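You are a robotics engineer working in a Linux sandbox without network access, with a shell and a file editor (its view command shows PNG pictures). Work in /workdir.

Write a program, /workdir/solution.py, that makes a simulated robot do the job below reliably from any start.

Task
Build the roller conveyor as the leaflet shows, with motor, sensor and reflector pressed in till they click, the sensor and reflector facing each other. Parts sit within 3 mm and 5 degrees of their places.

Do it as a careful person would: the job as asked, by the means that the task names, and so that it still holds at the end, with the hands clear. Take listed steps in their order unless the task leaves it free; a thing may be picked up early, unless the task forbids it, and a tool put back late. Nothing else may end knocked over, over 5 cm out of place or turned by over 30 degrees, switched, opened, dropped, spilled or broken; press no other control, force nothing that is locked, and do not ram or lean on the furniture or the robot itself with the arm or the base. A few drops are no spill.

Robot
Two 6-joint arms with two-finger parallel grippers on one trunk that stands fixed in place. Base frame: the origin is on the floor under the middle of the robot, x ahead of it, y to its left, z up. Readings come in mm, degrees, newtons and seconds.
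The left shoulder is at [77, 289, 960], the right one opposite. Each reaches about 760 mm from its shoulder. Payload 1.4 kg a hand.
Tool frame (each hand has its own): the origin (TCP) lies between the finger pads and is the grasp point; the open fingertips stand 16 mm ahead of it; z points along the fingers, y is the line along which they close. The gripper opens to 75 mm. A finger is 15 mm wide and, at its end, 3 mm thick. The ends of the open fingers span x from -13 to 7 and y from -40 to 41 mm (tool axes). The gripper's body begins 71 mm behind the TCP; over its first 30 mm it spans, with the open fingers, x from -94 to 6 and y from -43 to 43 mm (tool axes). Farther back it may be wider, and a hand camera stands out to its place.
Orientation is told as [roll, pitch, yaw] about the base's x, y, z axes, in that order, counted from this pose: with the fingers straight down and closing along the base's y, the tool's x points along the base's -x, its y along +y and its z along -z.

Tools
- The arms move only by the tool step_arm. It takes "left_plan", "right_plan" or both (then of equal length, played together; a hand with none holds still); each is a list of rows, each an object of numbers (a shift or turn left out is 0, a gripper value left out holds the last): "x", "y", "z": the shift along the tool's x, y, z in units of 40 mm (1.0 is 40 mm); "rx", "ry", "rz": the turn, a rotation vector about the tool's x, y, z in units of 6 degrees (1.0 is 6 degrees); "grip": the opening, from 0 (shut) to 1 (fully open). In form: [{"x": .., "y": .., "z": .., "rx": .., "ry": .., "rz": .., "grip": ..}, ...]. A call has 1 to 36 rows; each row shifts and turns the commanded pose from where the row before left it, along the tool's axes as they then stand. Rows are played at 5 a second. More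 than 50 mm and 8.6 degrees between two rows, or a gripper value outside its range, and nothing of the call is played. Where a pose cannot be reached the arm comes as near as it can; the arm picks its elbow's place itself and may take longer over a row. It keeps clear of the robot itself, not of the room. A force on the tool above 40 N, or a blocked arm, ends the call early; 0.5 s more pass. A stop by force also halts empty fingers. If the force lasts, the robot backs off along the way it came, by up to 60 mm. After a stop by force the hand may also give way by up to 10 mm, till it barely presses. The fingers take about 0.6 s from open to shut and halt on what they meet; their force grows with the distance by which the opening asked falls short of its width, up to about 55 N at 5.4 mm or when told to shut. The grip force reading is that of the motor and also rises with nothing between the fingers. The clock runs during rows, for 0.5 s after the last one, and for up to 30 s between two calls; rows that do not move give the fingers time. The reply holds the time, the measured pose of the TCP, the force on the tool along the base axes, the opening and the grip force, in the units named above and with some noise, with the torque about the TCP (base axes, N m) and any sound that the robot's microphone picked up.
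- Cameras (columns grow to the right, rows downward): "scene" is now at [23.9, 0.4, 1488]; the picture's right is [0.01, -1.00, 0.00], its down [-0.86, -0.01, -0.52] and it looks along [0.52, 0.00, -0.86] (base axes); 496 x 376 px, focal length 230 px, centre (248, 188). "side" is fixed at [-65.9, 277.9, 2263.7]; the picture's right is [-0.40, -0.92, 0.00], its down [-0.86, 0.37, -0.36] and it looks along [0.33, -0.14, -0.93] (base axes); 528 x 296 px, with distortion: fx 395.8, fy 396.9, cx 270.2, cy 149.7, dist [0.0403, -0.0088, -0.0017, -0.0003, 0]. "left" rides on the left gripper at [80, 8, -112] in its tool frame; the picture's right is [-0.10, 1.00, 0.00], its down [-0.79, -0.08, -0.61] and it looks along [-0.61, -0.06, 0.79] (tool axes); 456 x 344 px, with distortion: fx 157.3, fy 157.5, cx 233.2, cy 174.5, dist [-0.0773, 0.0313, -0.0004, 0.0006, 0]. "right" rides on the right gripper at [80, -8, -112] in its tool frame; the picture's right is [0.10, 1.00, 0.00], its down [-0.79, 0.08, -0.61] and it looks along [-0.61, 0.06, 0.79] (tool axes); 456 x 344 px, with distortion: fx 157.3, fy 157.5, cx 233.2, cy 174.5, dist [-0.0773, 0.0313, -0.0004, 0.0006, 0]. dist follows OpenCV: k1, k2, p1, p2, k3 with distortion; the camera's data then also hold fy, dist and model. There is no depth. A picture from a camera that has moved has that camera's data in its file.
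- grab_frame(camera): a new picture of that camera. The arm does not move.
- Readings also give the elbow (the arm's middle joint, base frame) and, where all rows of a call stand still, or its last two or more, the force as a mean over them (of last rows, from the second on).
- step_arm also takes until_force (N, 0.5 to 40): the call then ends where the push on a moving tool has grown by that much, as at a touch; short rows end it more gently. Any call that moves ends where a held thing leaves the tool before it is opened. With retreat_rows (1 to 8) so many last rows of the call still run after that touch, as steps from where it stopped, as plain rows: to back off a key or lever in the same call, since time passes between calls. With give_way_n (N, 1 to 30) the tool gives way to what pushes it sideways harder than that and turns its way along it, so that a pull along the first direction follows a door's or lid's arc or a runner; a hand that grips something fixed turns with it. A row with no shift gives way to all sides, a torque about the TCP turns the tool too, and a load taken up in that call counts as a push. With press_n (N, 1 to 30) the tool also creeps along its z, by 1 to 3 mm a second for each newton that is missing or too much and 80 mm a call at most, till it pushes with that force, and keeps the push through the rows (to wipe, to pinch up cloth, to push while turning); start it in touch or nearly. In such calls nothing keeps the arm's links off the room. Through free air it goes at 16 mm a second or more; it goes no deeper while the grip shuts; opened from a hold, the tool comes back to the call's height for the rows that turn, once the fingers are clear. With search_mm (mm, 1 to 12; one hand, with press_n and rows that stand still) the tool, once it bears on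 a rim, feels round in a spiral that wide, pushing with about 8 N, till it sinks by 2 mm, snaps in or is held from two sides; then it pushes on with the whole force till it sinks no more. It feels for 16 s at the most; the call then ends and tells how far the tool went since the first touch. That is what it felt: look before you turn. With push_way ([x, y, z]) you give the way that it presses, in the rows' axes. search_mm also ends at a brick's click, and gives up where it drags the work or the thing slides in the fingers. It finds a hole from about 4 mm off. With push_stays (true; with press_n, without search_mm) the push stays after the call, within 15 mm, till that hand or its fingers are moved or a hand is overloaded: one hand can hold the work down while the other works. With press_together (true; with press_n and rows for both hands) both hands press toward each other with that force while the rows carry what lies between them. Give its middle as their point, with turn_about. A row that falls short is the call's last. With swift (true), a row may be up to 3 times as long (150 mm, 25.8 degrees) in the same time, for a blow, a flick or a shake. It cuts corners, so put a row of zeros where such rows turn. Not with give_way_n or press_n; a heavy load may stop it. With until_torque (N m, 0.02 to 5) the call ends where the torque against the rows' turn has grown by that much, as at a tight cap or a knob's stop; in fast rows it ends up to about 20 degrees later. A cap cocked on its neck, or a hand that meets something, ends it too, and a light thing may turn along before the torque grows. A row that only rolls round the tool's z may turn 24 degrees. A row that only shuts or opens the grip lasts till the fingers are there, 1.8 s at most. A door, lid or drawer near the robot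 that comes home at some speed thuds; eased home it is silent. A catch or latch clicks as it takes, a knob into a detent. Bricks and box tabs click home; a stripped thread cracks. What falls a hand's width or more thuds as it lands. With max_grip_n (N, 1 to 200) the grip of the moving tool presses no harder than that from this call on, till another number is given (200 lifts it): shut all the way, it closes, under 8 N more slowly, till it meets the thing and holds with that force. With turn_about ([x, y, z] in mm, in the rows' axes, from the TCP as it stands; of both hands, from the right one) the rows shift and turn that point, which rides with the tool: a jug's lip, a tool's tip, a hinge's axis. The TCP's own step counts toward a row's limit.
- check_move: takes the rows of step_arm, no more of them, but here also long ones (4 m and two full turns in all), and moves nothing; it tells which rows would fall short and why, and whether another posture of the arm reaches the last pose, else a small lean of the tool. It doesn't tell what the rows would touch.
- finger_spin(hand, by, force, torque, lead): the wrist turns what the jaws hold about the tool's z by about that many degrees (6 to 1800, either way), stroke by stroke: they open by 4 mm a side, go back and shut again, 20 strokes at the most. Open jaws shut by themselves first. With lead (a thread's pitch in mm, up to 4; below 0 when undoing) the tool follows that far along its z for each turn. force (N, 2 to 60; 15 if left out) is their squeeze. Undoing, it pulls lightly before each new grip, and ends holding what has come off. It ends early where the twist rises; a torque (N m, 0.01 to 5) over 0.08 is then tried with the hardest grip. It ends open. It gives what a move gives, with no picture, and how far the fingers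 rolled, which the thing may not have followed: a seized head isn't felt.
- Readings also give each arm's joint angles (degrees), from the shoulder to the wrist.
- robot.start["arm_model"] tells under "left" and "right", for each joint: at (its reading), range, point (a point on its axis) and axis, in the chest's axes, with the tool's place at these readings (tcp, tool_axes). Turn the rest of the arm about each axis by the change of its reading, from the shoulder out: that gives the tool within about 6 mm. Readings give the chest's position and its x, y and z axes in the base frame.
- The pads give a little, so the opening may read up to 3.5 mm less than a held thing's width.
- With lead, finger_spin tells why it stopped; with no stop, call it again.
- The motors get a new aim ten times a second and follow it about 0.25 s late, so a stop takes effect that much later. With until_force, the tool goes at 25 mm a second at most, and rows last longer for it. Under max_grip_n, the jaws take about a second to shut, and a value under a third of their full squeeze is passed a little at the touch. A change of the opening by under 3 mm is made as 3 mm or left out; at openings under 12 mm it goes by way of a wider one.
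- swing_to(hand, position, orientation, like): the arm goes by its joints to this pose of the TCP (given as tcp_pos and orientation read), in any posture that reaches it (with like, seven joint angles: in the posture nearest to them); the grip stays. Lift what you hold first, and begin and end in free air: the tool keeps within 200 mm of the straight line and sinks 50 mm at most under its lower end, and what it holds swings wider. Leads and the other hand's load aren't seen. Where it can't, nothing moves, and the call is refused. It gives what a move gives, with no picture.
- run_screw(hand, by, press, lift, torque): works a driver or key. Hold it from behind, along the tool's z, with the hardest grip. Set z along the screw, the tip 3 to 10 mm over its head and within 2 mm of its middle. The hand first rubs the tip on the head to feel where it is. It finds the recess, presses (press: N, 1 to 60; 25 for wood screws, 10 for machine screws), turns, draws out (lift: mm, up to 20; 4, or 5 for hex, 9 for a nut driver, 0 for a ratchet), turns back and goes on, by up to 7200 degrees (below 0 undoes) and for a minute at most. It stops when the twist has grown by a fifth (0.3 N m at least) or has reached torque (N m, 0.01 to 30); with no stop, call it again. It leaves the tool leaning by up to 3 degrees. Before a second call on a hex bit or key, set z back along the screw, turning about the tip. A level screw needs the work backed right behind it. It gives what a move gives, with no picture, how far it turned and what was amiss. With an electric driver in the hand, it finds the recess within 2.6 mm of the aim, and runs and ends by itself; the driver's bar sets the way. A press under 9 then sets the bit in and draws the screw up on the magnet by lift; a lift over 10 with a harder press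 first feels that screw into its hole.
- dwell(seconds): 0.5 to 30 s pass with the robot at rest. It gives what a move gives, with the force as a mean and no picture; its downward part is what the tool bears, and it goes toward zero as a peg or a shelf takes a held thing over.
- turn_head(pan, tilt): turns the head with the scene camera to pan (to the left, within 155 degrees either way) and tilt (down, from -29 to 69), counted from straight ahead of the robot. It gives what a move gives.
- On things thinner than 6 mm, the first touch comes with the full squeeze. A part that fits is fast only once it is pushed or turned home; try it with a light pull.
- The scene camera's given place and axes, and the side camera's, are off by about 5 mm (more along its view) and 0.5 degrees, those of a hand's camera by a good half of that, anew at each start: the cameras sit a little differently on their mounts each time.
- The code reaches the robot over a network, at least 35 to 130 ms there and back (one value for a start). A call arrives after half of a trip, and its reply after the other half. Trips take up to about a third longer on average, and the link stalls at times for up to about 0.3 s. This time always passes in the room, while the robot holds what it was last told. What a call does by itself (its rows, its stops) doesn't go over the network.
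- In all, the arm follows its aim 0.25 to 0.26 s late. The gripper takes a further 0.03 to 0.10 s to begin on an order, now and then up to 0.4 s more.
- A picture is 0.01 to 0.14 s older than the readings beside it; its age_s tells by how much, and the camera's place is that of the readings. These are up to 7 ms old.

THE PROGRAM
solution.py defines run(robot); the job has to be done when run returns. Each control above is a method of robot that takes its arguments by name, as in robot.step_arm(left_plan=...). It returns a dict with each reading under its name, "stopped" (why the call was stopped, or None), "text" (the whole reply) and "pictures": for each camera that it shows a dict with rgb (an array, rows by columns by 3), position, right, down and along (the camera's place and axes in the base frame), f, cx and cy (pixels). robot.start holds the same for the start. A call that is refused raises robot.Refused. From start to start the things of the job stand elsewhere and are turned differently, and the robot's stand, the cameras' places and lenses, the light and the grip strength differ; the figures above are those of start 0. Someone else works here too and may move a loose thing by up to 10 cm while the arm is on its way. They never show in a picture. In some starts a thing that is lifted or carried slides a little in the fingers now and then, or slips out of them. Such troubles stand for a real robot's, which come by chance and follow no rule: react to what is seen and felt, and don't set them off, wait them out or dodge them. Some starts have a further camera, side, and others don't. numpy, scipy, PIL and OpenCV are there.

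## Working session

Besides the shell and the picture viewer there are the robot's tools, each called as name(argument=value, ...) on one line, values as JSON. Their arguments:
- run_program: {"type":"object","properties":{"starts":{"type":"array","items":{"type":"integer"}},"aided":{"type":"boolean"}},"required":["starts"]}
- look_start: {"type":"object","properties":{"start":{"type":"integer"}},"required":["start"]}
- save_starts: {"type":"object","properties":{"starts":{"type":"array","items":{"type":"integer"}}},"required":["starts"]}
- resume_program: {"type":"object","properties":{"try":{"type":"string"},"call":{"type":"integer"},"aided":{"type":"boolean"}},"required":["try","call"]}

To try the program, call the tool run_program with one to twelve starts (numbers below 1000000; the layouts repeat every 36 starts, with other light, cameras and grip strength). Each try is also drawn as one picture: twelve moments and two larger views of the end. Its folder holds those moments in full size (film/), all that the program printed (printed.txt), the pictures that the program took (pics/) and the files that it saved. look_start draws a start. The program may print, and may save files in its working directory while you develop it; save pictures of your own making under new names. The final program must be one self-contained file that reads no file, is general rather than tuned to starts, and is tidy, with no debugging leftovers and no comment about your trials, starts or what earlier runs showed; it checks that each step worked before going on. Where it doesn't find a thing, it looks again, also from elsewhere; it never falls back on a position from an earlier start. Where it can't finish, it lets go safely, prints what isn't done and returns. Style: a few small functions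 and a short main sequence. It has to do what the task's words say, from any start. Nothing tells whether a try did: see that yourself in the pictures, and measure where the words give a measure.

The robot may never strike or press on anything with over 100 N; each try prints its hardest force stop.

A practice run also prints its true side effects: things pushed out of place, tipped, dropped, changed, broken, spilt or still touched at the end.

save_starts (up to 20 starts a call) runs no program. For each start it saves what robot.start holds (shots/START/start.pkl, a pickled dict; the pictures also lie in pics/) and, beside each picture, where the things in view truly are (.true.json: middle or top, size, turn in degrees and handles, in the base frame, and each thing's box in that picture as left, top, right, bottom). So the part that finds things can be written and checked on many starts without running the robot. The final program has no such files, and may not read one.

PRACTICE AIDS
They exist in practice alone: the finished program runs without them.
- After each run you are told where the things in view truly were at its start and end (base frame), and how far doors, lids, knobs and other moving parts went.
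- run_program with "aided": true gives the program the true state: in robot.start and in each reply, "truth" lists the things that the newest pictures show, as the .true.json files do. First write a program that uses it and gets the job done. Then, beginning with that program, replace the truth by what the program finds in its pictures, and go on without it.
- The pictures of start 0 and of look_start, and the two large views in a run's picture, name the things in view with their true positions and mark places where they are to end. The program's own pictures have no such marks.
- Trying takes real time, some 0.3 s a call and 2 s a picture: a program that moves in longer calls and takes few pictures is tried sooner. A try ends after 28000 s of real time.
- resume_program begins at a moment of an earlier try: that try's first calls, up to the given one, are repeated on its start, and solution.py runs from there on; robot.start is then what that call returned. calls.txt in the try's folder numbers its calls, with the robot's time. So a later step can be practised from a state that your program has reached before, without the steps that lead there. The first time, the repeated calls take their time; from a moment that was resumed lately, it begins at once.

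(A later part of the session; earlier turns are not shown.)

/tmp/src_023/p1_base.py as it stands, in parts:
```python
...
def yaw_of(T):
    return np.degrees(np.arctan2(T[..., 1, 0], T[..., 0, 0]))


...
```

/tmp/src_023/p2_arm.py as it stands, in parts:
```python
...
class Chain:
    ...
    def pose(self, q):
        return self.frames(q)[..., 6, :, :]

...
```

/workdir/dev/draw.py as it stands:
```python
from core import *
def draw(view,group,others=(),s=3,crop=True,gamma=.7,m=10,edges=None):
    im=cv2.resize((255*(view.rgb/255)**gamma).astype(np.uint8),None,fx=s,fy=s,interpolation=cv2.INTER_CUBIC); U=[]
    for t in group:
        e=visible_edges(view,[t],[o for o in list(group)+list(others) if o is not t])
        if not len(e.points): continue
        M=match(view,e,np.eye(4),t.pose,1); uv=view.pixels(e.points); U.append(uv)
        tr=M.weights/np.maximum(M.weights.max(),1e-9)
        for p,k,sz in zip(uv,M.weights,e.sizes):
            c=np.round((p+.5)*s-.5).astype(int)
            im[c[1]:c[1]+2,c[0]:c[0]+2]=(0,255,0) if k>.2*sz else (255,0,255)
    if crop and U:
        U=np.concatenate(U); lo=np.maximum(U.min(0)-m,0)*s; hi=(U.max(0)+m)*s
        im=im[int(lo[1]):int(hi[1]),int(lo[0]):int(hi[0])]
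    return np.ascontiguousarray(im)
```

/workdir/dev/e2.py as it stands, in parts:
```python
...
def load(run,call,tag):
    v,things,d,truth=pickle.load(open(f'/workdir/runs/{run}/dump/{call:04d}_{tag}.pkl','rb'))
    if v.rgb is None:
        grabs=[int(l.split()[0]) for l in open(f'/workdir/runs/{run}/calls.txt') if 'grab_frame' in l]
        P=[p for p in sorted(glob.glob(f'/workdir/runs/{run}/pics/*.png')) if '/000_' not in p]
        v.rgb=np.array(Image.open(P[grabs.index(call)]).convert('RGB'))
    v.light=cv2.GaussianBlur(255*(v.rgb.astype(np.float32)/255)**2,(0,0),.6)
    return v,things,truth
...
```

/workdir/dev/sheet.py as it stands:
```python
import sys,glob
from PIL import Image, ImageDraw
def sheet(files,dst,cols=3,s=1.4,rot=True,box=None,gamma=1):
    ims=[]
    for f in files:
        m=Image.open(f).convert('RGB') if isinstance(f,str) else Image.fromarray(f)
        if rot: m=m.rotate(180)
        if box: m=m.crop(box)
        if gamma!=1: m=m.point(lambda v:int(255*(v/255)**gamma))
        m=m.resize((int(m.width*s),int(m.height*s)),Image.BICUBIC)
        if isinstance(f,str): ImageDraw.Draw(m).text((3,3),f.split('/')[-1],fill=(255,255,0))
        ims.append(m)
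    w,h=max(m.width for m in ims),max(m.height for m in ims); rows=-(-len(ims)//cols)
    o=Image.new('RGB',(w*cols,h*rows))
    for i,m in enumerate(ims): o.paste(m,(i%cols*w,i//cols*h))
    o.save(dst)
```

```bash
cd /workdir; cat src/p7_find.py; cat dev/harness.py dev/build.py dev/sm.py dev/z.py dev/pl1.py dev/tr.py dev/aid.py dev/ed.py
```

```text
# ---------------------------------------------------------------- finding things on the table

COLOURS = {      # lightness and its spread, redness and greenness (all as against the table's), and how telling it is
    'table': (0, 0.1, 0, 0, 0), 'paper': (0.05, 0.2, -0.05, -0.01, 1), 'steel': (-0.4, 0.4, -0.04, -0.008, 0.5),
    'slate': (-0.7, 0.2, -0.09, -0.02, 3), 'black': (-1.4, 0.4, -0.05, -0.015, 0.8), 'wood': (-0.45, 0.3, 0.11, -0.01, 1),
    'yellow': (-0.35, 0.45, 0.28, 0.09, 1), 'red': (-0.9, 0.45, 0.35, -0.15, 1.5), 'orange': (-0.7, 0.45, 0.39, -0.07, 1.5),
    'green': (-0.7, 0.4, -0.14, 0.22, 3), 'blue': (-0.7, 0.45, -0.32, -0.09, 1.5)}
HOLDERS = CRADLE, STAND
WORK_AREA = np.array([(150, -620), (800, 680)])


def grid(area, step, z):
    x, y = np.meshgrid(*[np.arange(low, high, step) for low, high in area.T], indexing='ij')
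    return np.dstack([x, y, 0 * x + z])


def table_colour(views):
    points = grid(WORK_AREA + [(80, 150), (-200, -150)], 20, TABLE).reshape(-1, 3)
    return np.median(np.concatenate([sample(v.rgb, v.pixels(points[unhidden(v, points, [])])) for v in views]), 0)


def likeness(rgb, colour):
    """How like a colour these pixels are, from 0 to 1; they are given in units of the table's colour."""
    light, spread, redness, greenness, _ = COLOURS[colour]
    r, g, b = np.moveaxis(rgb, -1, 0)
    total, hue = r + g + b + 0.15, complex(redness, greenness)
    off = ((r - b + 1j * (g - (r + b) / 2)) / total - hue) * np.exp(-1j * np.angle(hue))
    along, across = off.real / (0.014 + 0.3 * abs(hue)), off.imag / (0.012 + 0.07 * abs(hue))
    return np.exp(-0.5 * (((np.log(total / 3.15) - light) / spread) ** 2 + along ** 2 + across ** 2))


def balance(view, table):
    """Give a view its colours in units of the table's, with broad light and shade evened out."""
    rgb = np.float32(view.rgb / table)
    grey = rgb.mean(2) + 1e-3
    bare = likeness(rgb / grey[..., None], 'table') * view.mask * np.minimum(grey, 1) ** 4
    shade = cv2.blur(bare * grey + 0.01, (41, 41)) / cv2.blur(bare + 0.01, (41, 41))
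    view.tones = rgb / shade[..., None]


def evidence(view, pixels, feature):
    """For a colour: 1 where it shows, -1 on the bare table, else 0. For 'edge': the doubled direction of slopes."""
    if feature == 'edge':
        dx, dy = np.gradient(np.log(sample(view.light, pixels) @ np.ones(3, np.float32) + 12))
        return (dx + 1j * dy) ** 2 / (dx * dx + dy * dy + 0.01)
    rgb = sample(view.tones, pixels)
    return np.log((likeness(rgb, feature) + 0.05) / (likeness(rgb, 'table') + 0.05)) / 3


def table_rim(view):
    """Points all round the table's top."""
    points = grid(WORK_AREA + [(-50, -150), (250, 150)], 6, TABLE)
    bare = np.uint8(likeness(sample(view.tones, view.pixels(points)), 'table') > 0.03)
    _, labels, stats, _ = cv2.connectedComponentsWithStats(cv2.erode(bare, np.ones((3, 3))))
    hull = cv2.convexHull(np.float32(points[labels == 1 + stats[1:, 4].argmax(), :2]))[:, 0]
    rim = np.linspace(hull, np.roll(hull, -1, 0), 20, axis=1).reshape(-1, 2)
    return np.c_[rim, np.full(len(rim), TABLE)]


def rivals(kind, things):
    """The things with which this kind cannot share a place: parts may lie on the wooden holders."""
    return [t for t in things if t.kind not in HOLDERS or kind in HOLDERS]


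def unexplained(view, rim, things):
    """A mask of the pixels on the table that none of these things accounts for."""
    mask = cv2.fillPoly(0 * view.mask, [np.int32(view.pixels(rim))], 1) & view.mask
    for thing in things:
        for solid in thing.kind.shape.solids:
            corners = apply(thing.pose, solid.corners)
            if apply(inv(view.pose), corners)[:, 2].min() > 10:
                view.outline(corners, mask, grow=1)
    return mask


def probes(shape, rest):
    """Rows of a point, the feature to look for there, and its weight."""
    def some(rows, count):
        return rows[np.random.default_rng(0).permutation(len(rows))[:count]]

    rows, shares = [], {c: COLOURS[c][4] for c in shape.colours}
    for colour, share in shares.items():
        points = some(shape.patches[shape.colours == colour, :3], 48 // len(shares))
        rows += [(point, colour, share / sum(shares.values()) / len(points)) for point in apply(rest, points)]
    edges = np.c_[apply(rest, shape.points), shape.tangents @ rest[:3, :3].T]
    edges = some(edges[np.abs(edges[:, 5]) < 0.1], 50)
    return rows + [(e[:3], 'edge', -complex(e[3], -e[4]) ** 2 * 1.2 / len(edges)) for e in edges]


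def layer(views, masks, points, features):
    """Maps of the views' mean evidence for some features on a level grid of points."""
    maps, count = dict.fromkeys(features, 0), 1
    for view, mask in zip(views, masks):
        pixels = view.pixels(points)
        count += sample(view.mask, pixels, cv2.INTER_NEAREST)
        for feature in features:
            maps[feature] += sample(mask, pixels, cv2.INTER_NEAREST) * evidence(view, pixels, feature)
    return {f: np.complex64(m / count) for f, m in maps.items()}


def proposals(views, kind, area, rim, things, count):
    """Try a kind of thing in every resting pose within an area; return the likeliest distinct poses."""
    radius, span = kind.shape.radius, 40 if kind is LEAFLET else 90 if kind.half_turn else 180
    step = max(4, radius / 28)
    margin = int(1.5 * norm(kind.shape.corners[:, :2], axis=1).max() / step) + int(kind.shape.corners.max() / step)
    spots, wide = grid(area, step, TABLE), grid(area + np.array([[-margin], [margin + 1]]) * step, step, TABLE)
    masks, found = [unexplained(view, rim, rivals(kind, things)) for view in views], []
    for rest in kind.rests:
        points, features, weights = (np.array(column) for column in zip(*probes(kind.shape, rest)))
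        levels = np.round(points[:, 2] / (1.5 * step)) * 1.5 * step
        layers = {z: layer(views, masks, wide + [0, 0, z + 3], set(features[levels == z])) for z in set(levels)}
        for yaw in np.arange(-span, span, min(12, 80 * step / radius)):
            cells = np.round(apply(turn('z', yaw), points)[:, :2] / step).astype(int) + margin
            turned = np.complex64(weights * np.exp(-2j * np.radians(yaw) * (features == 'edge')))
            total = sum(layers[z][feature][i:i + spots.shape[0], j:j + spots.shape[1]] * weight
                        for (i, j), z, feature, weight in zip(cells, levels, features, turned)).real.copy()
            peaks = np.flatnonzero(total == cv2.dilate(total, np.ones((5, 5))))
            found += [(total.flat[i], flat(*spots.reshape(-1, 3)[i], yaw) @ rest)
                      for i in peaks[np.argsort(-total.flat[peaks])[:4]]]
    chosen = []
    for _, pose in sorted(found, key=lambda f: -f[0]):
        if len(chosen) < count and all(distance(kind, pose, other) > 3 * step + 0.15 * radius for other in chosen):
            chosen.append(pose)
    return chosen


def distance(kind, A, B):
    """How far the corners of a thing move between two poses."""
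    corners = kind.shape.corners
    return min(norm(apply(A @ turn('z', 180 * half), corners) - apply(B, corners), axis=1).max()
               for half in {0, kind.half_turn})


def rested(kind, pose, things):
    """The nearest pose in which a thing lies flat, on the table or on a wooden holder."""
    rest = min(kind.rests, key=lambda r: norm(r[2, :3] - pose[2, :3]))
    level = flat(0, 0, 0, yaw_of(pose @ inv(rest))) @ rest
    middle = apply(pose, kind.shape.middle[None])
    held = any(t.kind in HOLDERS and t.kind.shape.holds(apply(inv(t.pose), middle) * [1, 1, 0] + [0, 0, 1])[0]
               for t in things)
    return shift(*(middle - apply(level, kind.shape.middle[None]))[0, :2], TABLE + 8 * held) @ level


def shown_patches(view, thing, others):
    """The pixels of the patches on a thing's faces, and how large each one shows."""
    patches = thing.kind.shape.patches
    points, normals = apply(thing.pose, patches[:, :3]), patches[:, 3:6] @ thing.pose[:3, :3].T
    areas = np.maximum(((view.pose[:3, 3] - points) * normals).sum(1), 0) * patches[:, 6]
    return view.pixels(points), areas * unhidden(view, points, [thing, *others]) + 1e-9


def colour_support(view, thing, others):
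    """The mean evidence for a thing's colours where a view shows its faces."""
    (pixels, areas), colours = shown_patches(view, thing, others), thing.kind.shape.colours
    support = {c: evidence(view, pixels[colours == c], c) @ areas[colours == c] / (areas[colours == c].sum() + 1)
               for c in np.unique(colours)}
    return np.average([0.35, *support.values()], weights=[0.7] + [COLOURS[colour][4] for colour in support]) - 0.35


def marking_support(view, thing, others):
    """How the red light from a thing's faces correlates with its marking."""
    if not thing.kind.marking:
        return 0
    (pixels, areas), colours = shown_patches(view, thing, others), thing.kind.shape.colours
    spread = np.cov(colours == thing.kind.marking[0], np.log(sample(view.light, pixels)[:, 0] + 2),
                    aweights=areas * np.isin(colours, thing.kind.marking))
    return spread[0, 1] / np.sqrt((spread[0, 0] + 0.002) * (spread[1, 1] + 0.05))


def examine(view, kind, pose, others):
    """Fit a resting thing to a view from about this pose; return it with a score from about 0 to 2."""
    thing = Thing(kind, rested(kind, pose, others))
    found = fit([view], [thing], shift(*thing.middle), (6, 6, 1.5, 0.5, 0.5, 500 / kind.shape.radius), COARSE[2:8], others)
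    thing.pose = found.motion @ thing.pose
    crowded = clearance(moved(thing.pose, kind.balls), rivals(kind, others), 0) < -6
    edges = visible_edges(view, [thing], others)
    shown = np.sqrt(edges.lengths @ edges.sizes / (kind.shape.lengths @ np.where(kind.shape.smooth, 0.1, 0.45)))
    return thing, (found.quality + colour_support(view, thing, others)) * shown - crowded


def judge(views, kind, pose, others):
    """Examine a pose in the three views that show it best."""
    points = apply(pose, kind.shape.points[::8])
    worth = np.array([unhidden(v, points, others).mean() * v.f[0] / norm(v.pose[:3, 3] - pose[:3, 3]) for v in views]) ** 2
    best = np.argsort(-worth)[:3]
    things, scores = zip(*[examine(views[i], kind, pose, others) for i in best])
    return things[np.argmax(scores * worth[best] ** 0.2)], np.average(scores, weights=worth[best] + 1e-9)


def find(views, kind, area, rim, others, count=4):
    """The best match for a kind of thing within an area, and its score."""
    found = [judge(views, kind, pose, others) for pose in proposals(views, kind, area, rim, others, count)]
    best = max(found, key=lambda f: f[1])
    return max([best] + [judge(views, kind, best[0].pose @ twin, others) for twin in kind.twins[1:]], key=lambda f: f[1])


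def orient(view, part, others):
    """Tell which way round a part lies, by this view and the earlier ones. Return whether that has changed."""
    twins = [examine(view, part.kind, part.pose @ twin, others) for twin in part.kind.twins]
    votes = part.votes + np.array([score + marking_support(view, thing, others) for thing, score in twins])
    note('twins', [t[1] for t in twins], [marking_support(view, t[0], others) for t in twins], list(votes))  #dbg
    best = votes.argmax()
    part.pose, part.votes = twins[best][0].pose if best else part.pose, np.roll(votes, -best)
    return best > 0

import os; os.environ['OMP_NUM_THREADS']=os.environ['OPENBLAS_NUM_THREADS']='1'
START=int(os.getcwd().split('start')[-1].split('_')[0]) if 'start' in os.getcwd() else -1
import pickle,time,core,traceback,copyreg
from aid import *
from draw import draw
from PIL import Image
KN={k.name:k for k in vars(core).values() if isinstance(k,Kind)}
def kind_named(n): return KN[n]
copyreg.pickle(Kind,lambda k:(kind_named,(k.name,)))
class Rec:
    def __init__(s,r,n=0): s.r=r; s.start=r.start; s.Refused=r.Refused; s.n=n; s.t=0; s.truth=[]; s.pic=None
    def __reduce__(s): return (str,('robot',))
    def __getattr__(s,k):
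        def f(**a):
            r=getattr(s.r,k)(**a); s.n+=1; s.t=r.get('time_s',s.t)
            if k=='grab_frame': s.truth=r.get('truth') or []
            x=r['text']
            odd=[l for l in x.splitlines() if l.strip() and not l.startswith(('left_','right_','chest','head pan','time','left joints','right joints','stops so far'))]
            if odd and k!='grab_frame': core.note('EVENT',k,odd)
            return r
        return f
def fmt(a):
    if isinstance(a,np.ndarray):
        if a.shape==(6,): a=np.r_[a[:3],np.degrees(a[3:])]
        return '['+' '.join(f'{v:.1f}' for v in a.ravel())+']'
    if isinstance(a,(float,np.floating)): return f'{a:.2f}'
    if isinstance(a,list): return '['+' '.join(map(fmt,a))+']'
    return str(a)
def setup(robot,n=0):
    R=Rec(robot,n); f=open('notes.txt','w'); os.makedirs('ov',exist_ok=True); os.makedirs('dump',exist_ok=True)
    def note(*a,truth=None,view=None,dump=None):
        s=' '.join(map(fmt,a))
        if truth is not None:
            C=[t for t in things_of(R.truth) if t.kind is truth.kind]
            if C: s+=' off '+fmt(min((truth.middle-t.middle for t in C),key=norm))
        if view is not None and a[0] in('bed','both','check'):
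            T=things_of(R.truth); part=view[1][0]; bed=next(t for t in view[1] if t.kind is BED)
            tb=[t for t in T if t.kind is BED]; tp=[t for t in T if t.kind is part.kind]
            if tb and tp:
                tp=min(tp,key=lambda t:norm(t.middle-part.middle)); t=apply(inv(tb[0].pose),tp.middle[None])[0]
                s+=' true '+fmt(t)+' err '+fmt(apply(inv(bed.pose),part.middle[None])[0]-t)
        if view is not None:
            try: Image.fromarray(draw(view[0],view[1],s=2,crop=False)[::-1,::-1]).save(f'ov/{R.n:04d}_{a[0]}.jpg',quality=88)
            except Exception as e: s+=f' (draw {e})'
            v=copy.copy(view[0]); v.light=v.tones=None
            pickle.dump((v,view[1],dump,R.truth),open(f'dump/{R.n:04d}_{a[0]}.pkl','wb'))
        print(R.n,f'{R.t:.0f}s',s,file=f,flush=True)
    g=open('trace.txt','w')
    def trace(a,part,r):
        z=lambda v:' '.join(f'{x:.2f}' for x in v)
        print(R.n,a.side[0],len(part)-1,'q',z(a.q),'lag',z(a.aim-a.q),'bias',z(a.bias),'F',r[a.side+'_force'],'w',a.width,file=g,flush=True)
        if r['stopped'] or 'out of reach' in r['text']: print(part.round(1),file=g,flush=True)
    core.note=note; core.trace=trace; core.print=lambda *a:None; return R
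def job(robot,resume=None,upto=13,troubles=4,skip=()):
    if resume:
        cell,first,n=pickle.load(open(resume,'rb')); R=setup(robot,n); cell.robot=R
        for a in cell.arms: a.robot=R
    else: R=setup(robot); cell=Cell(R); first=-1
    rec=core.recover; count=[0]
    def recover(c):
        count[0]+=1
        if count[0]>troubles: raise SystemError('too many troubles')
        rec(c)
    core.recover=recover
    try:
        for i in range(first,upto):
            if i<0: get_to_know(cell); continue
            if i in skip: continue
            pickle.dump((cell,i,R.n),open(f'step{i}.pkl','wb')); core.note('STEP',i,STEPS[i].kind.name)
            count[0]=0; install(cell,STEPS[i])
        print('built',round(time.process_time()))
    except (Trouble,SystemError) as t: print('not finished:',i,t); return
    cell.use()
import glob,sys
src=''.join(open(f).read() for f in sorted(glob.glob('/workdir/src/p*.py')))
open('/workdir/dev/core.py','w').write(src+'\n\ndef note(*a,**k): pass\ndef trace(*a,**k): pass\n')
open('/workdir/dev/final.py','w').write(''.join(l for l in src.splitlines(True) if not l.rstrip().endswith('#dbg')))
# one-line-per-step summary of runs
import sys,glob,re,os
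for d in sorted(sum((glob.glob(f'/workdir/runs/{a}*') for a in sys.argv[1:]),[])):
    if not os.path.exists(d+'/notes.txt'): continue
    print('==',os.path.basename(d)); out=[]; cur=None
    for l in open(d+'/notes.txt'):
        p=l.split(); k=p[2]
        if k=='STEP': cur=dict(n=p[3],name=p[-1],call=p[0],t=p[1],ev=[],a=0,g=0); out.append(cur)
        elif cur is None:
            if k in('EVENT','TROUBLE'): print('  ',l.strip()[:120])
        elif k=='aimed': cur['a']+=1
        elif k=='gripped': cur['g']+=1
        elif k=='TROUBLE': cur['ev'].append(f'@{p[0]} '+' '.join(p[3:]).replace('the ',''))
        elif k=='EVENT': cur['ev'].append(f'@{p[0]} '+('snap' if 'snap' in l else ' '.join(p[4:])[:50]))
        elif k=='check' and p[3]!='True': cur['ev'].append(f'@{p[0]} check false')
        elif k=='watch' and p[3]=='inf': cur['ev'].append('nowatch')
    print('  '+' | '.join(f"{c['n']}:{c['name'][:4]}@{c['call']} g{c['g']}a{c['a']}"+(' ['+'; '.join(c['ev'])+']' if c['ev'] else '') for c in out), 'end', p[0],p[1])
import sys
from e2 import *
from sheet import sheet
def show(run,items,s=4,m=45,cols=4,both=False):
    ims=[]
    for c,t in items:
        v,things,_=load(run,c,t); z=zoom(v,things,s,m); ims+=z if both else z[1:]
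    sheet([np.ascontiguousarray(i) for i in ims],'/workdir/view/a.png',cols,1,False)
if __name__=='__main__':
    show(sys.argv[1],[(int(a.split('_')[0]),a.split('_')[1]) for a in sys.argv[5:]],int(sys.argv[2]),int(sys.argv[3]),int(sys.argv[4]))
import sys,pickle,time
from aid import *
from lay import truth
def seats_of(kind,T):
    S=[T]+[T@turn('z',180)]*kind.half_turn
    if kind in(ROLLER,DRIVE_ROLLER): S=[s@turn('x',r) for s in S for r in LEANS]
    return np.array(S)
ORDER=[(s.kind,s.seat) for s in STEPS] #(MOTOR,flat(-80,0,10,90)),(FRAME,flat(0,46,10,0)),(FRAME,flat(0,-46,10,180)),(DRIVE_ROLLER,flat(-80,0,55.2,90))]+[(ROLLER,flat(x,0,55.2,90)) for x in(-40,0,40,80)]+[(RAIL,flat(0,y,68.8,0)) for y in(46,-46)]+[(STOP,flat(106,0,38.7,90)),(SENSOR,flat(40,-88,10,90)),(REFLECTOR,flat(40,88,10,-90))]
def settle(kind,P):
    r=min(kind.rests,key=lambda r:norm(r[2,:3]-P[2,:3])); return flat(P[0,3],P[1,3],TABLE,yaw_of(P))@r
if __name__=='__main__':
  for s in map(int,sys.argv[1:]):
    d=pickle.load(open(f'../shots/{s}/start.pkl','rb')); chains=[Chain(d,h) for h in('left','right')]
    th=things_of(truth(s),1-2*(s%2)); bed=[t for t in th if t.kind is BED][0]
    if not any(t.kind is LEAFLET for t in th): th.append(Thing(LEAFLET,shift(max(bed.pose[0,3]+170,590),bed.pose[1,3],740)))
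    th.append(Thing(MOUNT,shift(0,0,820)))
    out=[]; t0=time.time(); oth=lambda p:[t for t in th if t is not p]
    for kind,T in ORDER:
        S=seats_of(kind,bed.pose@T); txt=''
        C=[t for t in th if t.kind is kind and not t.fitted]
        if not C: out.append('-'); continue
        seated=put_costs(chains,kind,S,th).min(0)
        part=min(C,key=lambda p:best_take(chains,p,seated,oth(p)).cost) if len(C)>1 else C[0]
        for i in range(4):
            k=plan_take(chains,part,S,oth(part))
            if k.tool is None: txt+='INF'; break
            dg=gap(k.tool,part.pose@kind.grips[k.grasp])[1]
            txt+='LR'[k.arm]+(f'{k.cost:.0f}')+(f'^{dg:.0f}' if dg>1 else '')
            c=effort(chains[k.arm],S@kind.grips[k.grasp],opened(kind.widths[k.grasp],4),oth(part)).min()
            if c<REGRASP: break
            P,on,_=detours(chains,part,seated,oth(part)); c2=on+effort(chains[k.arm],P@kind.grips[k.grasp],opened(kind.widths[k.grasp],4),oth(part))
            if c<c2.min(): break
            part.pose=settle(kind,P[c2.argmin()])
        part.pose=S[0]; part.fitted=True; out.append(txt)
    print(s,np.round(bed.pose[:2,3]),round(yaw_of(bed.pose)),' '.join(out),f'{time.time()-t0:.0f}s',flush=True)
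# when did things truly move
import sys,glob,pickle
from harness import *
last={}
for f in sorted(glob.glob(f'/workdir/runs/{sys.argv[1]}/dump/*.pkl')):
    for t in pickle.load(open(f,'rb'))[3]:
        if any(n in t['name'] for n in sys.argv[2:]):
            c=np.array(t['centre'])
            if t['name'] not in last or norm(c-last[t['name']][0])>2: print(f.split('/')[-1],t['name'],c,t['yaw'],t.get('tilt'),'prev seen',last.get(t['name'],(0,0))[1])
            last[t['name']]=c,f.split('/')[-1]
from core import *
KINDS={'conveyor bed':BED,'drive roller':DRIVE_ROLLER,'steel roller':ROLLER,'end stop':STOP,'gear motor':MOTOR,'guide rail':RAIL,'light sensor':SENSOR,'reflector':REFLECTOR,'post stand':STAND,'roller cradle':CRADLE,'side frame':FRAME}
def thing_of(t,side=1):
    k=KINDS.get(t['name'],LEAFLET); c=t['centre']; z=t['foot_top_z'][0]; y=t['yaw']
    if k in(ROLLER,DRIVE_ROLLER): T=flat(*c,y+90)
    elif k is FRAME: T=flat(c[0],c[1],c[2]-34.85,y+180)@shift(y=-11.5)
    elif k is MOTOR:
        T=flat(*c,y-90)@turn('x',side*t['tilt'])@shift(-8.5,0,-17)
    elif k in(STOP,SENSOR,REFLECTOR): T=flat(c[0],c[1],z,y+(90 if k is SENSOR else -90))
    elif k is BED: T=flat(c[0],c[1],z+11.3,y)
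    elif k is LEAFLET: T=flat(c[0],c[1],740,y+90)@shift(-96)
    else: T=flat(c[0],c[1],z,y)
    return Thing(k,T)
def things_of(truth,side=1): return [thing_of(t,side) for t in truth]
import os; os.chdir('/workdir/src')
import glob
def F(n): return glob.glob(f'p{n}_*.py')[0]
def sub(n,a,b,all=False):
    f=F(n); s=open(f).read(); assert a in s,(f,a); open(f,'w').write(s.replace(a,b) if all else s.replace(a,b,1))
def between(n,a,b,new):
    f=F(n); s=open(f).read(); i=s.index(a); j=s.index(b,i) if b else len(s); open(f,'w').write(s[:i]+new+s[j:])
```

```bash
cd /workdir; grep -v "^.* find \|nudge" runs/023_start7/notes.txt | cut -c1-200 | head -70; sed -n '30,60p' runs/023_start7/trace.txt | cut -c1-170
```

```text
49 132s spot [625.0 -150.0 755.0] True
49 132s STEP 0 motor
52 146s refresh motor 1.00 1.04 3.57 off [0.4 7.1 -2.9]
52 146s twins [1.04 0.68 0.42 0.49] [0.88 0.69 0.31 0.00] [1.92 1.37 0.74 0.49]
52 146s refresh steel roller 1.00 0.88 7.73 off [-0.2 7.2 -1.7]
52 146s take motor 11.87 0 85 75.00
54 159s refresh motor 1.00 1.08 3.29 off [2.6 8.8 -2.4]
54 159s twins [1.08 0.59 0.79 0.76] [0.64 0.63 0.46 0.08] [3.64 2.59 1.99 1.33]
56 162s close 30 0.85 109.69 [0.6 0.4 0.3 0.0 -0.1 -1.2]
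56 162s close 30 0.84 221.00 [-0.3 -0.2 0.5 -0.0 -0.1 -0.8]
58 164s close 0 0.73 103.64 [0.4 0.1 0.4 -0.1 -0.1 0.1]
58 164s close 0 0.80 335.03 [-0.5 -0.3 0.4 -0.0 -0.1 -0.1]
58 164s twins [0.72 0.58 0.63 0.57] [0.61 0.57 0.29 0.17] [4.98 3.75 2.90 2.06]
60 167s gripped 55.40 57 [0.2 0.3 -0.0 0.2 0.1 -0.2]
62 169s load 0.77 86.43 [-0.2 0.0 -0.8 -0.0 4.9 0.1] 55.40
62 169s detour inf 6.34
65 186s load 0.70 72.74 [-0.0 0.3 0.7 -0.3 -5.1 -0.0] 55.40
70 193s down 2 [0.5 0.7 -5.3 1.1 -0.1 -0.2]
73 198s EVENT step_arm [heard: thud, thud]
76 208s refresh motor 1.00 0.00 143.85 off [944.5 83.1 736.7]
76 208s TROUBLE something has been moved
83 226s spot [625.0 -150.0 755.0] True
86 240s spot [685.0 540.0 755.0] True
89 253s spot [685.0 -495.0 755.0] True
92 265s spot [205.0 480.0 755.0] True
95 277s spot [205.0 -480.0 755.0] True
98 290s spot [205.0 300.0 755.0] True
101 305s spot [535.0 -435.0 755.0] True
103 314s spot [370.0 -60.0 755.0] True
106 330s spot [640.0 60.0 755.0] True
108 338s spot [265.0 120.0 755.0] True
111 351s spot [220.0 -315.0 755.0] True
114 364s spot [535.0 570.0 755.0] True
118 381s spot [205.0 -150.0 755.0] True
122 398s spot [535.0 405.0 755.0] True
124 407s spot [235.0 570.0 755.0] True
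127 419s spot [310.0 -345.0 755.0] True
127 419s TROUBLE not found: motor
132 437s spot [625.0 -150.0 755.0] True
135 450s spot [685.0 540.0 755.0] True
138 463s spot [685.0 -495.0 755.0] True
141 475s spot [205.0 480.0 755.0] True
144 485s spot [205.0 -480.0 755.0] True
147 498s spot [205.0 300.0 755.0] True
150 512s spot [535.0 -420.0 755.0] True
153 528s spot [325.0 30.0 755.0] True
155 536s spot [640.0 60.0 755.0] True
158 551s spot [310.0 -345.0 755.0] True
161 565s spot [535.0 330.0 755.0] True
163 572s spot [535.0 555.0 755.0] True
166 587s spot [400.0 -120.0 755.0] True
168 597s spot [580.0 -300.0 755.0] True
171 611s spot [265.0 195.0 755.0] True
173 621s spot [235.0 570.0 755.0] True
173 621s TROUBLE not found: motor
59 l 2 q -56.89 43.77 11.84 -56.84 46.19 87.81 lag -0.09 -1.38 -0.04 -0.09 0.98 0.79 bias -0.09 -0.06 -0.12 0.05 0.14 -0.07 F [1.4, -3.3, -2.3] w 74.9
60 l 2 q -56.89 43.75 11.77 -56.74 46.29 88.40 lag -0.09 -1.36 0.03 -0.18 0.88 0.20 bias -0.09 -0.09 -0.12 0.05 0.14 0.09 F [0.5, -1.0, 0.7] w 55.4
61 l 7 q -56.75 38.07 10.72 -49.45 46.20 88.12 lag 0.33 -1.65 -1.50 0.97 0.22 -0.29 bias -0.09 -0.09 -0.12 0.05 0.14 0.09 F [-0.5, 1.5, -5.1] w 55.4
63 l 36 q 32.53 19.26 20.62 -11.85 -12.29 44.18 lag 0.67 -1.28 0.57 1.77 -1.88 -1.19 bias -0.02 -0.04 -0.10 0.03 0.03 0.03 F [4.0, 1.6, -1.3] w 55.4
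64 l 18 q 47.81 37.84 32.70 -36.31 -22.68 35.82 lag 0.46 0.60 0.49 0.10 -0.04 -0.37 bias -0.02 -0.04 -0.10 0.03 0.03 0.03 F [1.2, 0.5, 0.5] w 55.4
66 l 7 q 49.01 47.50 28.49 -37.33 -24.90 32.59 lag 0.54 0.92 -0.72 0.16 -1.25 -0.59 bias -0.02 -0.04 -0.14 0.03 0.03 0.07 F [-1.4, -3.1, 1.6] w 55.4
67 l 3 q 49.01 47.57 28.36 -37.19 -25.35 32.58 lag 0.02 -0.15 0.04 1.57 -1.02 0.01 bias 0.02 -0.09 -0.09 0.33 -0.41 0.00 F [-0.7, 0.4, -0.4] w 55.4
68 l 5 q 49.01 47.54 28.39 -37.18 -25.31 32.53 lag 0.02 -0.06 -0.13 2.11 -0.45 -0.54 bias 0.02 -0.09 -0.09 0.70 -0.42 0.00 F [0.6, 0.3, -1.9] w 55.4
69 l 3 q 49.01 47.53 28.40 -36.35 -25.32 32.52 lag 0.02 -0.08 -0.11 1.80 -0.41 0.01 bias 0.02 -0.09 -0.09 1.25 -0.42 0.00 F [-0.6, -0.8, 0.3] w 55.4
70 l 5 q 49.41 48.34 28.14 -35.99 -26.05 31.91 lag 0.21 1.63 -0.59 -1.26 -0.53 -0.00 bias 0.02 -0.09 -0.09 1.22 -0.42 0.00 F [-2.2, -2.4, 6.8] w 55.4
71 l 2 q 49.41 48.37 28.02 -35.76 -26.06 31.89 lag 0.02 -0.12 0.03 0.99 -0.40 0.02 bias 0.02 -0.09 -0.09 1.22 -0.42 0.00 F [-0.4, -0.3, 0.1] w 55.4
72 l 2 q 49.41 48.34 28.06 -35.49 -26.06 31.90 lag 0.02 -0.08 -0.01 0.72 -0.41 0.01 bias 0.02 -0.09 -0.09 1.22 -0.42 0.00 F [-0.3, -0.5, 0.4] w 65.3
73 l 9 q 49.26 39.08 28.99 -26.01 -26.24 32.03 lag -0.42 -1.38 0.56 0.86 -0.90 0.46 bias 0.02 -0.09 -0.09 1.22 -0.42 0.00 F [0.6, 2.7, -2.9] w 65.3
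74 l 36 q 18.75 6.14 29.34 -31.54 1.47 4.91 lag -0.10 0.90 0.73 -1.70 0.68 -0.31 bias 0.03 -0.16 -0.11 0.83 -0.37 -0.01 F [0.8, -0.7, 1.0] w 74.9
75 l 7 q 18.67 13.22 37.59 -47.75 1.65 4.90 lag -0.02 0.66 0.72 -0.56 0.51 -0.29 bias 0.03 -0.16 -0.11 0.83 -0.37 -0.01 F [-0.5, 0.2, 3.0] w 74.9
77 l 2 q 18.67 13.19 37.64 -47.80 1.45 4.87 lag 0.03 -0.12 -0.05 0.22 -0.15 0.04 bias 0.03 -0.16 -0.06 0.31 -0.26 0.07 F [0.2, -0.6, 0.6] w 74.9
78 l 11 q 18.67 6.41 30.45 -33.32 1.50 4.91 lag 0.03 -1.01 -1.24 0.76 -0.31 0.04 bias 0.03 -0.16 -0.06 0.31 -0.26 0.07 F [-1.0, -0.2, -3.7] w 74.9
79 l 15 q 58.63 14.04 -0.42 -11.23 2.82 1.90 lag 0.61 0.85 -1.21 0.57 0.31 -0.42 bias 0.01 -0.02 -0.05 0.05 -0.05 0.01 F [-2.5, -3.0, -2.2] w 74.9
82 r 26 q 11.25 50.56 -44.10 -29.33 12.37 30.03 lag 0.30 1.05 -0.52 -0.79 0.82 0.54 bias -0.01 0.01 0.02 -0.02 -0.00 0.02 F [-6.7, -1.1, -0.4] w 74.9
84 r 26 q -63.40 14.88 -3.10 -14.53 -1.50 2.17 lag -0.50 -1.45 0.90 0.55 -0.65 -0.53 bias -0.01 -0.00 0.02 -0.02 0.02 0.01 F [3.0, -3.8, 2.6] w 74.9
85 l 19 q 28.17 54.30 -40.80 -44.80 -20.90 -29.40 lag -0.76 1.00 -0.55 -1.49 -0.67 -0.42 bias 0.01 -0.01 -0.05 0.00 -0.03 0.01 F [-8.8, -4.0, -1.1] w 74.9
87 l 19 q 58.63 13.79 -1.25 -11.05 2.75 1.90 lag 0.58 -1.36 1.07 0.22 0.48 0.54 bias -0.02 -0.01 0.01 -0.12 -0.01 0.01 F [2.9, 4.1, 2.2] w 74.9
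88 r 22 q -16.97 52.90 -43.90 -43.20 -0.90 -1.40 lag 0.28 0.54 0.70 -1.96 0.48 -0.47 bias -0.00 -0.00 0.02 -0.01 -0.00 -0.00 F [-9.1, 2.8, -0.5] w 74.9
90 r 22 q -63.36 14.58 -3.16 -14.38 -1.69 2.13 lag -0.54 -1.23 1.06 0.20 -0.45 0.47 bias -0.02 -0.05 0.11 -0.22 -0.01 0.00 F [2.4, -4.1, 1.8] w 74.9
91 l 15 q 49.26 -6.40 31.46 -29.16 8.32 47.51 lag -0.83 -0.71 0.70 -0.55 0.59 0.67 bias 0.03 0.05 0.15 -0.23 -0.05 0.02 F [1.7, 3.0, 1.6] w 74.9
93 l 15 q 58.59 13.97 -0.10 -11.49 2.42 2.04 lag 0.46 1.10 -1.40 0.67 -0.42 -0.52 bias -0.17 0.19 0.09 -0.11 -0.04 0.08 F [-0.9, -5.6, -2.9] w 74.9
94 r 15 q -54.89 -5.99 30.54 -33.29 -6.76 -42.07 lag 0.25 -1.01 0.88 -0.78 -0.48 -0.50 bias -0.04 0.07 0.21 -0.30 0.05 -0.01 F [1.9, -3.8, 0.8] w 74.9
96 r 15 q -63.45 15.06 -2.53 -14.70 -1.83 1.91 lag -0.55 0.86 -0.89 0.48 0.89 0.71 bias -0.11 0.09 0.20 -0.25 0.08 -0.00 F [-2.0, 5.1, -2.1] w 74.9
97 l 25 q -13.21 -11.57 37.57 -23.42 1.16 -16.00 lag -0.54 0.46 0.80 -0.63 -0.42 -0.54 bias -0.02 0.03 -0.08 -0.01 0.01 0.01 F [0.8, 1.4, 2.4] w 74.9
99 l 28 q 58.89 13.76 -0.04 -11.53 2.83 1.84 lag 0.33 1.13 -1.55 0.82 0.41 0.59 bias -0.01 0.01 -0.00 -0.00 0.02 -0.00 F [-1.2, -4.8, -2.7] w 74.9
100 r 21 q -17.84 38.12 -24.92 -29.37 7.30 29.64 lag 0.44 1.17 -0.69 -0.69 0.80 0.59 bias -0.02 0.00 0.01 -0.04 0.03 0.02 F [-5.1, 2.0, -0.1] w 74.9
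```

```bash
cd /workdir; grep -v "^.* find \|refresh" runs/023_start14/notes.txt | cut -c1-200 | tail -50; tail -12 runs/023_start14/trace.txt | cut -c1-170; ls runs/023_start7 runs/023_start7/pics | head -40
```

```text
108 260s view 0.86 186.56 [0.6 -0.1 0.0 0.2 -0.2 0.1]
108 260s bed [-1.7 2.7 10.2 2.9 2.3 -0.1] true [-81.3 6.2 26.8] err [-0.6 1.3 0.1]
109 261s nudge [1.2 -0.5 0.5] [0.0 -0.0 0.0] [0.00 0.00 -0.34 0.00 0.00 0.15]
110 261s view 0.85 189.62 [0.6 -0.0 -0.4 0.2 -0.0 0.2]
110 261s bed [-0.3 2.4 10.1 2.9 1.9 -0.1] true [-81.3 7.2 26.8] err [-0.2 1.6 0.1]
110 261s aimed [0.7 -0.4 2.5 0.1 0.3 0.2] [0.4 -0.1 1.0] 3
111 263s dipped 4.60 [-1.9 2.9 4.3 3.0 2.5 -0.2]
112 265s slid [0.8 -0.7 1.3 3.2 3.3 -0.3]
113 267s upright [-0.6 -1.1 0.8 0.1 0.5 -0.1]
115 269s view 0.83 184.02 [-0.2 -0.8 -1.8 0.1 0.0 -0.1]
115 269s bed [-0.3 0.2 1.8 0.4 0.5 0.2] true [-80.3 7.2 17.8] err [0.2 1.1 1.0]
115 269s sunk 1.37 2.06
116 271s press 12 [-1.2 0.2 0.7 0.4 0.7 0.1]
117 272s EVENT step_arm [heard: snap]
117 272s press 18 [-2.0 0.3 -0.4 0.4 0.8 0.2]
121 277s view 0.84 273.04 [1.3 0.1 -0.1 0.1 -0.2 -0.0]
122 277s view 0.74 206.21 [0.1 -1.4 -2.2 -0.1 0.5 -0.1]
122 277s check True 0.64 121.95 [-0.7 0.8 0.8 -0.4 0.1 -0.4] true [-80.3 7.2 16.8] err [0.3 1.3 0.3]
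122 277s STEP 1 side frame
125 290s twins [0.85 0.73] [0 0] [0.85 0.73]
125 290s take side frame 4.19 0 22 26.00
127 294s twins [0.63 0.50] [0 0] [1.48 1.23]
129 296s close 30 0.68 230.03 [-0.6 -0.2 0.0 0.1 -0.1 0.1]
129 296s close 30 0.66 453.64 [-0.2 0.4 -0.1 0.0 -0.0 0.0]
131 298s close 0 0.68 217.64 [0.0 -0.8 -0.1 0.0 0.0 -0.2]
131 298s close 0 0.65 671.92 [0.1 0.1 -0.1 0.0 -0.0 -0.0]
131 298s twins [0.59 0.51] [0 0] [2.08 1.75]
132 300s gripped 5.90 6 [0.6 -0.2 0.8 -0.1 0.2 -0.2]
134 302s load 0.69 138.04 [0.3 -0.2 0.5 0.0 0.1 -0.0] 5.90
136 314s watch 3.44 326.78 98.23
138 322s view 0.78 291.04 [1.9 -0.6 -0.7 -0.1 -0.2 -0.1]
138 322s bed [-10.7 -19.6 38.5 -1.4 1.7 0.4] true [-10.4 38.7 72.7] err [0.6 0.1 0.3]
139 322s view 0.71 188.90 [-1.1 -0.4 -2.4 -0.1 0.1 -0.1]
139 322s load 0.78 306.09 [-0.2 -0.1 0.2 -0.2 0.1 -0.2] 5.90
139 322s both [-10.6 -19.5 38.2 -1.3 1.9 0.6] true [-10.4 38.7 72.7] err [0.8 0.1 0.1]
139 322s TROUBLE the left arm does not reach
144 337s watch 2.96 326.78 98.47
146 346s view 0.65 308.13 [4.5 0.7 0.3 -0.3 -0.1 0.2]
146 346s bed [-3.4 -11.5 51.4 0.5 0.3 0.2] true [-6.6 45.8 85.7] err [3.3 -0.0 0.6]
147 346s view 0.73 245.60 [-0.1 0.0 -2.7 -0.2 0.5 0.0]
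147 346s load 0.67 302.60 [1.4 -0.2 -0.5 -0.2 0.1 -0.1] 5.90
147 346s both [-4.9 -11.5 51.8 0.6 0.4 0.3] true [-6.6 45.8 85.7] err [1.9 -0.2 1.1]
147 346s TROUBLE the left arm does not reach
152 361s watch 2.97 326.78 98.69
154 370s view 0.71 268.32 [4.9 -0.1 0.9 -0.2 -0.2 0.1]
154 370s bed [-3.1 -12.3 55.4 0.8 0.1 0.0] true [-3.6 44.9 89.7] err [0.5 -0.2 0.7]
155 370s view 0.75 243.17 [-0.3 -0.6 -2.8 -0.1 0.5 0.1]
155 370s load 0.64 302.56 [-0.5 -0.3 0.6 -0.3 -0.8 -0.0] 5.90
155 370s both [-2.0 -12.4 55.1 1.1 -0.8 0.0] true [-3.6 44.9 89.7] err [1.1 -0.5 0.5]
155 370s TROUBLE the left arm does not reach
140 l 2 q -13.67 66.33 -54.14 -14.82 -31.13 -76.95 lag 0.01 0.28 -1.70 -0.15 -1.27 0.03 bias 0.01 0.48 -2.08 -0.02 -1.23 0.00 F [-4.6, 0.8, -3.6] w 5.9
141 l 9 q -13.54 62.33 -58.00 -5.96 -31.07 -76.99 lag 0.57 -2.08 -2.80 0.84 -1.30 -0.69 bias 0.01 0.48 -2.08 -0.02 -1.23 0.00 F [-1.0, 0.5, -5.5] w 5.9
142 l 2 q -13.51 62.29 -57.95 -5.98 -31.17 -77.03 lag 0.54 -2.03 -2.85 0.86 -1.20 -0.66 bias 0.04 0.02 -2.09 0.08 -1.23 0.00 F [-1.8, 0.1, -5.1] w 5.9
143 r 36 q -62.65 12.93 -1.06 -16.17 -1.67 3.12 lag -0.37 -1.00 -0.51 0.80 0.46 0.20 bias 0.01 -0.03 0.02 -0.03 0.01 0.02 F [1.9, -2.5, -0.1] w 75.0
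144 l 10 q -13.51 68.34 -61.03 -11.87 -32.53 -77.07 lag -0.45 0.58 -0.27 -1.28 -2.10 0.11 bias 0.04 0.02 -2.09 0.08 -1.23 0.00 F [-2.4, 0.6, -2.2] w 5.9
145 r 36 q 49.18 21.08 2.96 -72.27 -20.00 -19.07 lag 0.48 0.93 0.77 -1.31 -0.46 -0.06 bias 0.01 0.01 0.02 0.01 -0.01 -0.02 F [-0.4, -1.0, 1.3] w 75.0
148 l 2 q -13.51 67.70 -59.00 -13.20 -32.50 -77.10 lag 0.04 -0.01 -2.23 0.38 -1.43 0.00 bias 0.04 -0.35 -1.08 -0.41 -1.34 0.00 F [-3.2, -0.3, -3.2] w 5.9
149 l 7 q -13.13 59.09 -53.96 -8.27 -32.54 -77.13 lag 0.44 -1.37 -3.33 1.56 -1.30 -0.85 bias 0.04 -0.35 -1.08 -0.41 -1.34 0.00 F [2.9, -0.5, -3.7] w 5.9
150 l 2 q -13.07 59.20 -54.20 -8.10 -32.50 -77.20 lag 0.38 -1.48 -3.09 1.39 -1.34 -0.78 bias 0.01 -0.16 -2.35 0.69 -1.34 -0.15 F [1.7, -1.8, -4.0] w 5.9
151 r 36 q -62.49 12.95 -0.97 -16.08 -1.80 2.76 lag -0.54 -1.00 -0.61 0.64 0.60 0.57 bias 0.00 -0.01 0.01 -0.09 0.01 0.03 F [2.0, -1.7, -0.6] w 75.0
152 l 14 q -13.59 67.78 -60.24 -11.97 -32.76 -77.23 lag -0.53 1.93 -3.11 0.42 -2.09 0.12 bias 0.01 -0.16 -2.35 0.69 -1.34 -0.15 F [-1.5, 1.2, -1.1] w 5.9
153 r 36 q 49.01 20.57 3.36 -72.50 -19.68 -18.79 lag 0.64 1.44 0.37 -1.11 -0.77 -0.32 bias -0.01 0.01 0.01 -0.01 0.00 0.01 F [-0.8, -1.4, 2.4] w 75.0
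runs/023_start7:
calls.txt
dump
film
film.png
notes.txt
ov
pics
printed.txt
solution.py
step0.pkl
trace.txt

runs/023_start7/pics:
000_left.json
000_left.png
000_right.json
000_right.png
000_scene.json
000_scene.png
000_side.json
000_side.png
004_scene.json
004_scene.png
007_left.json
007_left.png
009_left.json
009_left.png
012_left.json
012_left.png
015_left.json
015_left.png
018_left.json
018_left.png
021_left.json
021_left.png
023_left.json
023_left.png
026_left.json
026_left.png
```

```bash
cd /workdir/dev; python - <<'E'
import pickle,glob
from harness import *
for c in ('0062_load','0065_load'):
    v,th,_,truth=pickle.load(open(f'../runs/023_start7/dump/{c}.pkl','rb'))
    print(c,np.round(th[0].pose,2))
    for t in truth: print('   ',t['name'],t['centre'],t['yaw'],t.get('tilt'))
cell,i,n=pickle.load(open('../runs/023_start7/step0.pkl','rb'))
print(np.round(cell.rim[::20,:2]))
for t in cell.things: print(t.kind.name,np.round(t.pose[:3,3]),round(float(yaw_of(t.pose))))
from sheet import sheet
from PIL import Image
ims=[np.array(Image.open(f'../runs/023_start7/pics/{n}.png').convert('RGB')) for n in ('004_scene','065_left','076_left','080_scene' )  if glob.glob(f'../runs/023_start7/pics/{n}.png')]
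print(len(ims)); sheet(ims,'/workdir/view/a.png',2,1.5,False)
E
ls ../runs/023_start7/pics | grep png | tr '\n' ' '
```

```text
0062_load [[-5.2000e-01 -7.0000e-02 -8.5000e-01  3.7003e+02]
 [ 8.5000e-01 -4.0000e-02 -5.2000e-01  3.3560e+01]
 [ 0.0000e+00 -1.0000e+00  8.0000e-02  7.9178e+02]
 [ 0.0000e+00  0.0000e+00  0.0000e+00  1.0000e+00]]
    conveyor bed [468.0, 194.0, 752.0] -2.0 0
    side frame [499.0, 461.0, 775.0] -89.0 0
    guide rail [412.0, 429.0, 748.0] 88.0 0
    side frame [694.0, 501.0, 775.0] -176.0 0
    guide rail [306.0, 535.0, 748.0] 100.0 0
    drive roller [329.0, -168.0, 751.0] -4.0 0
    steel roller [279.0, -96.0, 751.0] -7.0 0
    steel roller [639.0, -360.0, 751.0] 25.0 0
    steel roller [530.0, -338.0, 751.0] -139.0 0
    steel roller [668.0, -237.0, 751.0] -161.0 0
    end stop [544.0, -228.0, 770.0] -104.0 0
    gear motor [349.0, 23.0, 794.0] -53.0 90
    light sensor [575.0, -79.0, 800.0] -112.0 0
    reflector [550.0, -139.0, 800.0] -112.0 0
    roller cradle [415.0, -145.0, 746.0] -90.0 0
    post stand [562.0, -109.0, 749.0] -112.0 0
0065_load [[-1.0000e+00 -1.0000e-02  1.0000e-02  2.4891e+02]
 [ 1.0000e-02 -1.0000e+00 -9.0000e-02  3.7789e+02]
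 [ 1.0000e-02 -9.0000e-02  1.0000e+00  7.6968e+02]
 [ 0.0000e+00  0.0000e+00  0.0000e+00  1.0000e+00]]
    conveyor bed [468.0, 194.0, 752.0] -2.0 0
    side frame [499.0, 461.0, 775.0] -89.0 0
    guide rail [412.0, 429.0, 748.0] 88.0 0
    side frame [694.0, 501.0, 775.0] -176.0 0
    guide rail [306.0, 535.0, 748.0] 100.0 0
    drive roller [329.0, -168.0, 751.0] -4.0 0
    steel roller [279.0, -96.0, 751.0] -7.0 0
    steel roller [639.0, -360.0, 751.0] 25.0 0
    steel roller [530.0, -338.0, 751.0] -139.0 0
    steel roller [668.0, -237.0, 751.0] -161.0 0
    end stop [544.0, -228.0, 770.0] -104.0 0
    gear motor [239.0, 368.0, 788.0] 89.0 6
    light sensor [575.0, -79.0, 800.0] -112.0 0
    reflector [550.0, -139.0, 800.0] -112.0 0
[[1048.  718.]
 [ 922.  802.]
 [ 874.  808.]
 [ 748.  808.]
 [ 250.  802.]
 [ 250.  448.]
 [ 256. -446.]
 [ 262. -452.]
 [ 340. -452.]
 [1048. -446.]]
mount [  0.   0. 820.] 0
bed [468. 202. 752.] -2
leaflet [676. 143. 743.] -5
guide rail [411. 440. 740.] 88
guide rail [302. 546. 740.] -81
cradle [ 417. -139.  741.] -89
stand [ 566. -104.  740.] 68
end stop [ 551. -224.  740.] -15
side frame [510. 473. 740.] 91
steel roller [ 647. -356.  751.] -64
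steel roller [ 534. -333.  751.] -50
steel roller [280. -96. 751.] 83
steel roller [ 674. -234.  751.] -68
drive roller [ 331. -164.  751.] -93
motor [372.  28. 754.] 124
sensor [583. -73. 748.] -30
reflector [ 559. -137.  748.] 135
side frame [696. 503. 740.] 4
1
000_left.png 000_right.png 000_scene.png 000_side.png 004_scene.png 007_left.png 009_left.png 012_left.png 015_left.png 018_left.png 021_left.png 023_left.png 026_left.png 030_left.png 036_right.png 038_right.png 041_right.png 043_right.png 046_right.png 048_right.png 051_right.png 053_right.png 056_right.png 061_scene.png 064_right.png 068_left.png 071_left.png 073_left.png 075_left.png 080_left.png 084_left.png 097_left.png 103_scene.png 105_right.png 109_left.png 113_right.png 117_left.png 121_right.png 124_left.png 128_right.png 130_right.png 134_left.png 136_left.png 140_right.png 143_left.png 148_right.png 153_left.png 155_left.png 159_right.png 162_scene.png 164_right.png 167_left.png 171_right.png 174_left.png 178_right.png 181_left.png 185_right.png 188_left.png 190_left.png 194_right.png 197_left.png 199_left.png 203_right.png 205_right.png 208_left.png 211_left.png 
```

```bash
cd /workdir/dev; python - <<'E'
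from sheet import sheet
from PIL import Image
import numpy as np
ims=[np.array(Image.open(f'../runs/023_start7/pics/{n}.png').convert('RGB')) for n in ('004_scene','084_left','097_left','103_scene')]
sheet(ims,'/workdir/view/a.png',2,1.5,False)
E
sed -n '60,78p' ../runs/023_start7/calls.txt | cut -c1-250
```

```text
60 166.9 s step_arm
61 168.9 s step_arm
62 169.0 s grab_frame
63 181.4 s step_arm
64 185.6 s step_arm
65 185.7 s grab_frame
66 187.7 s step_arm
67 188.9 s step_arm
68 190.5 s step_arm
69 191.7 s step_arm
70 193.3 s step_arm
71 194.2 s step_arm
72 195.4 s step_arm
73 197.8 s step_arm
74 205.9 s step_arm
75 207.9 s step_arm
76 208.0 s grab_frame
77 209.3 s step_arm
78 212.1 s step_arm
```

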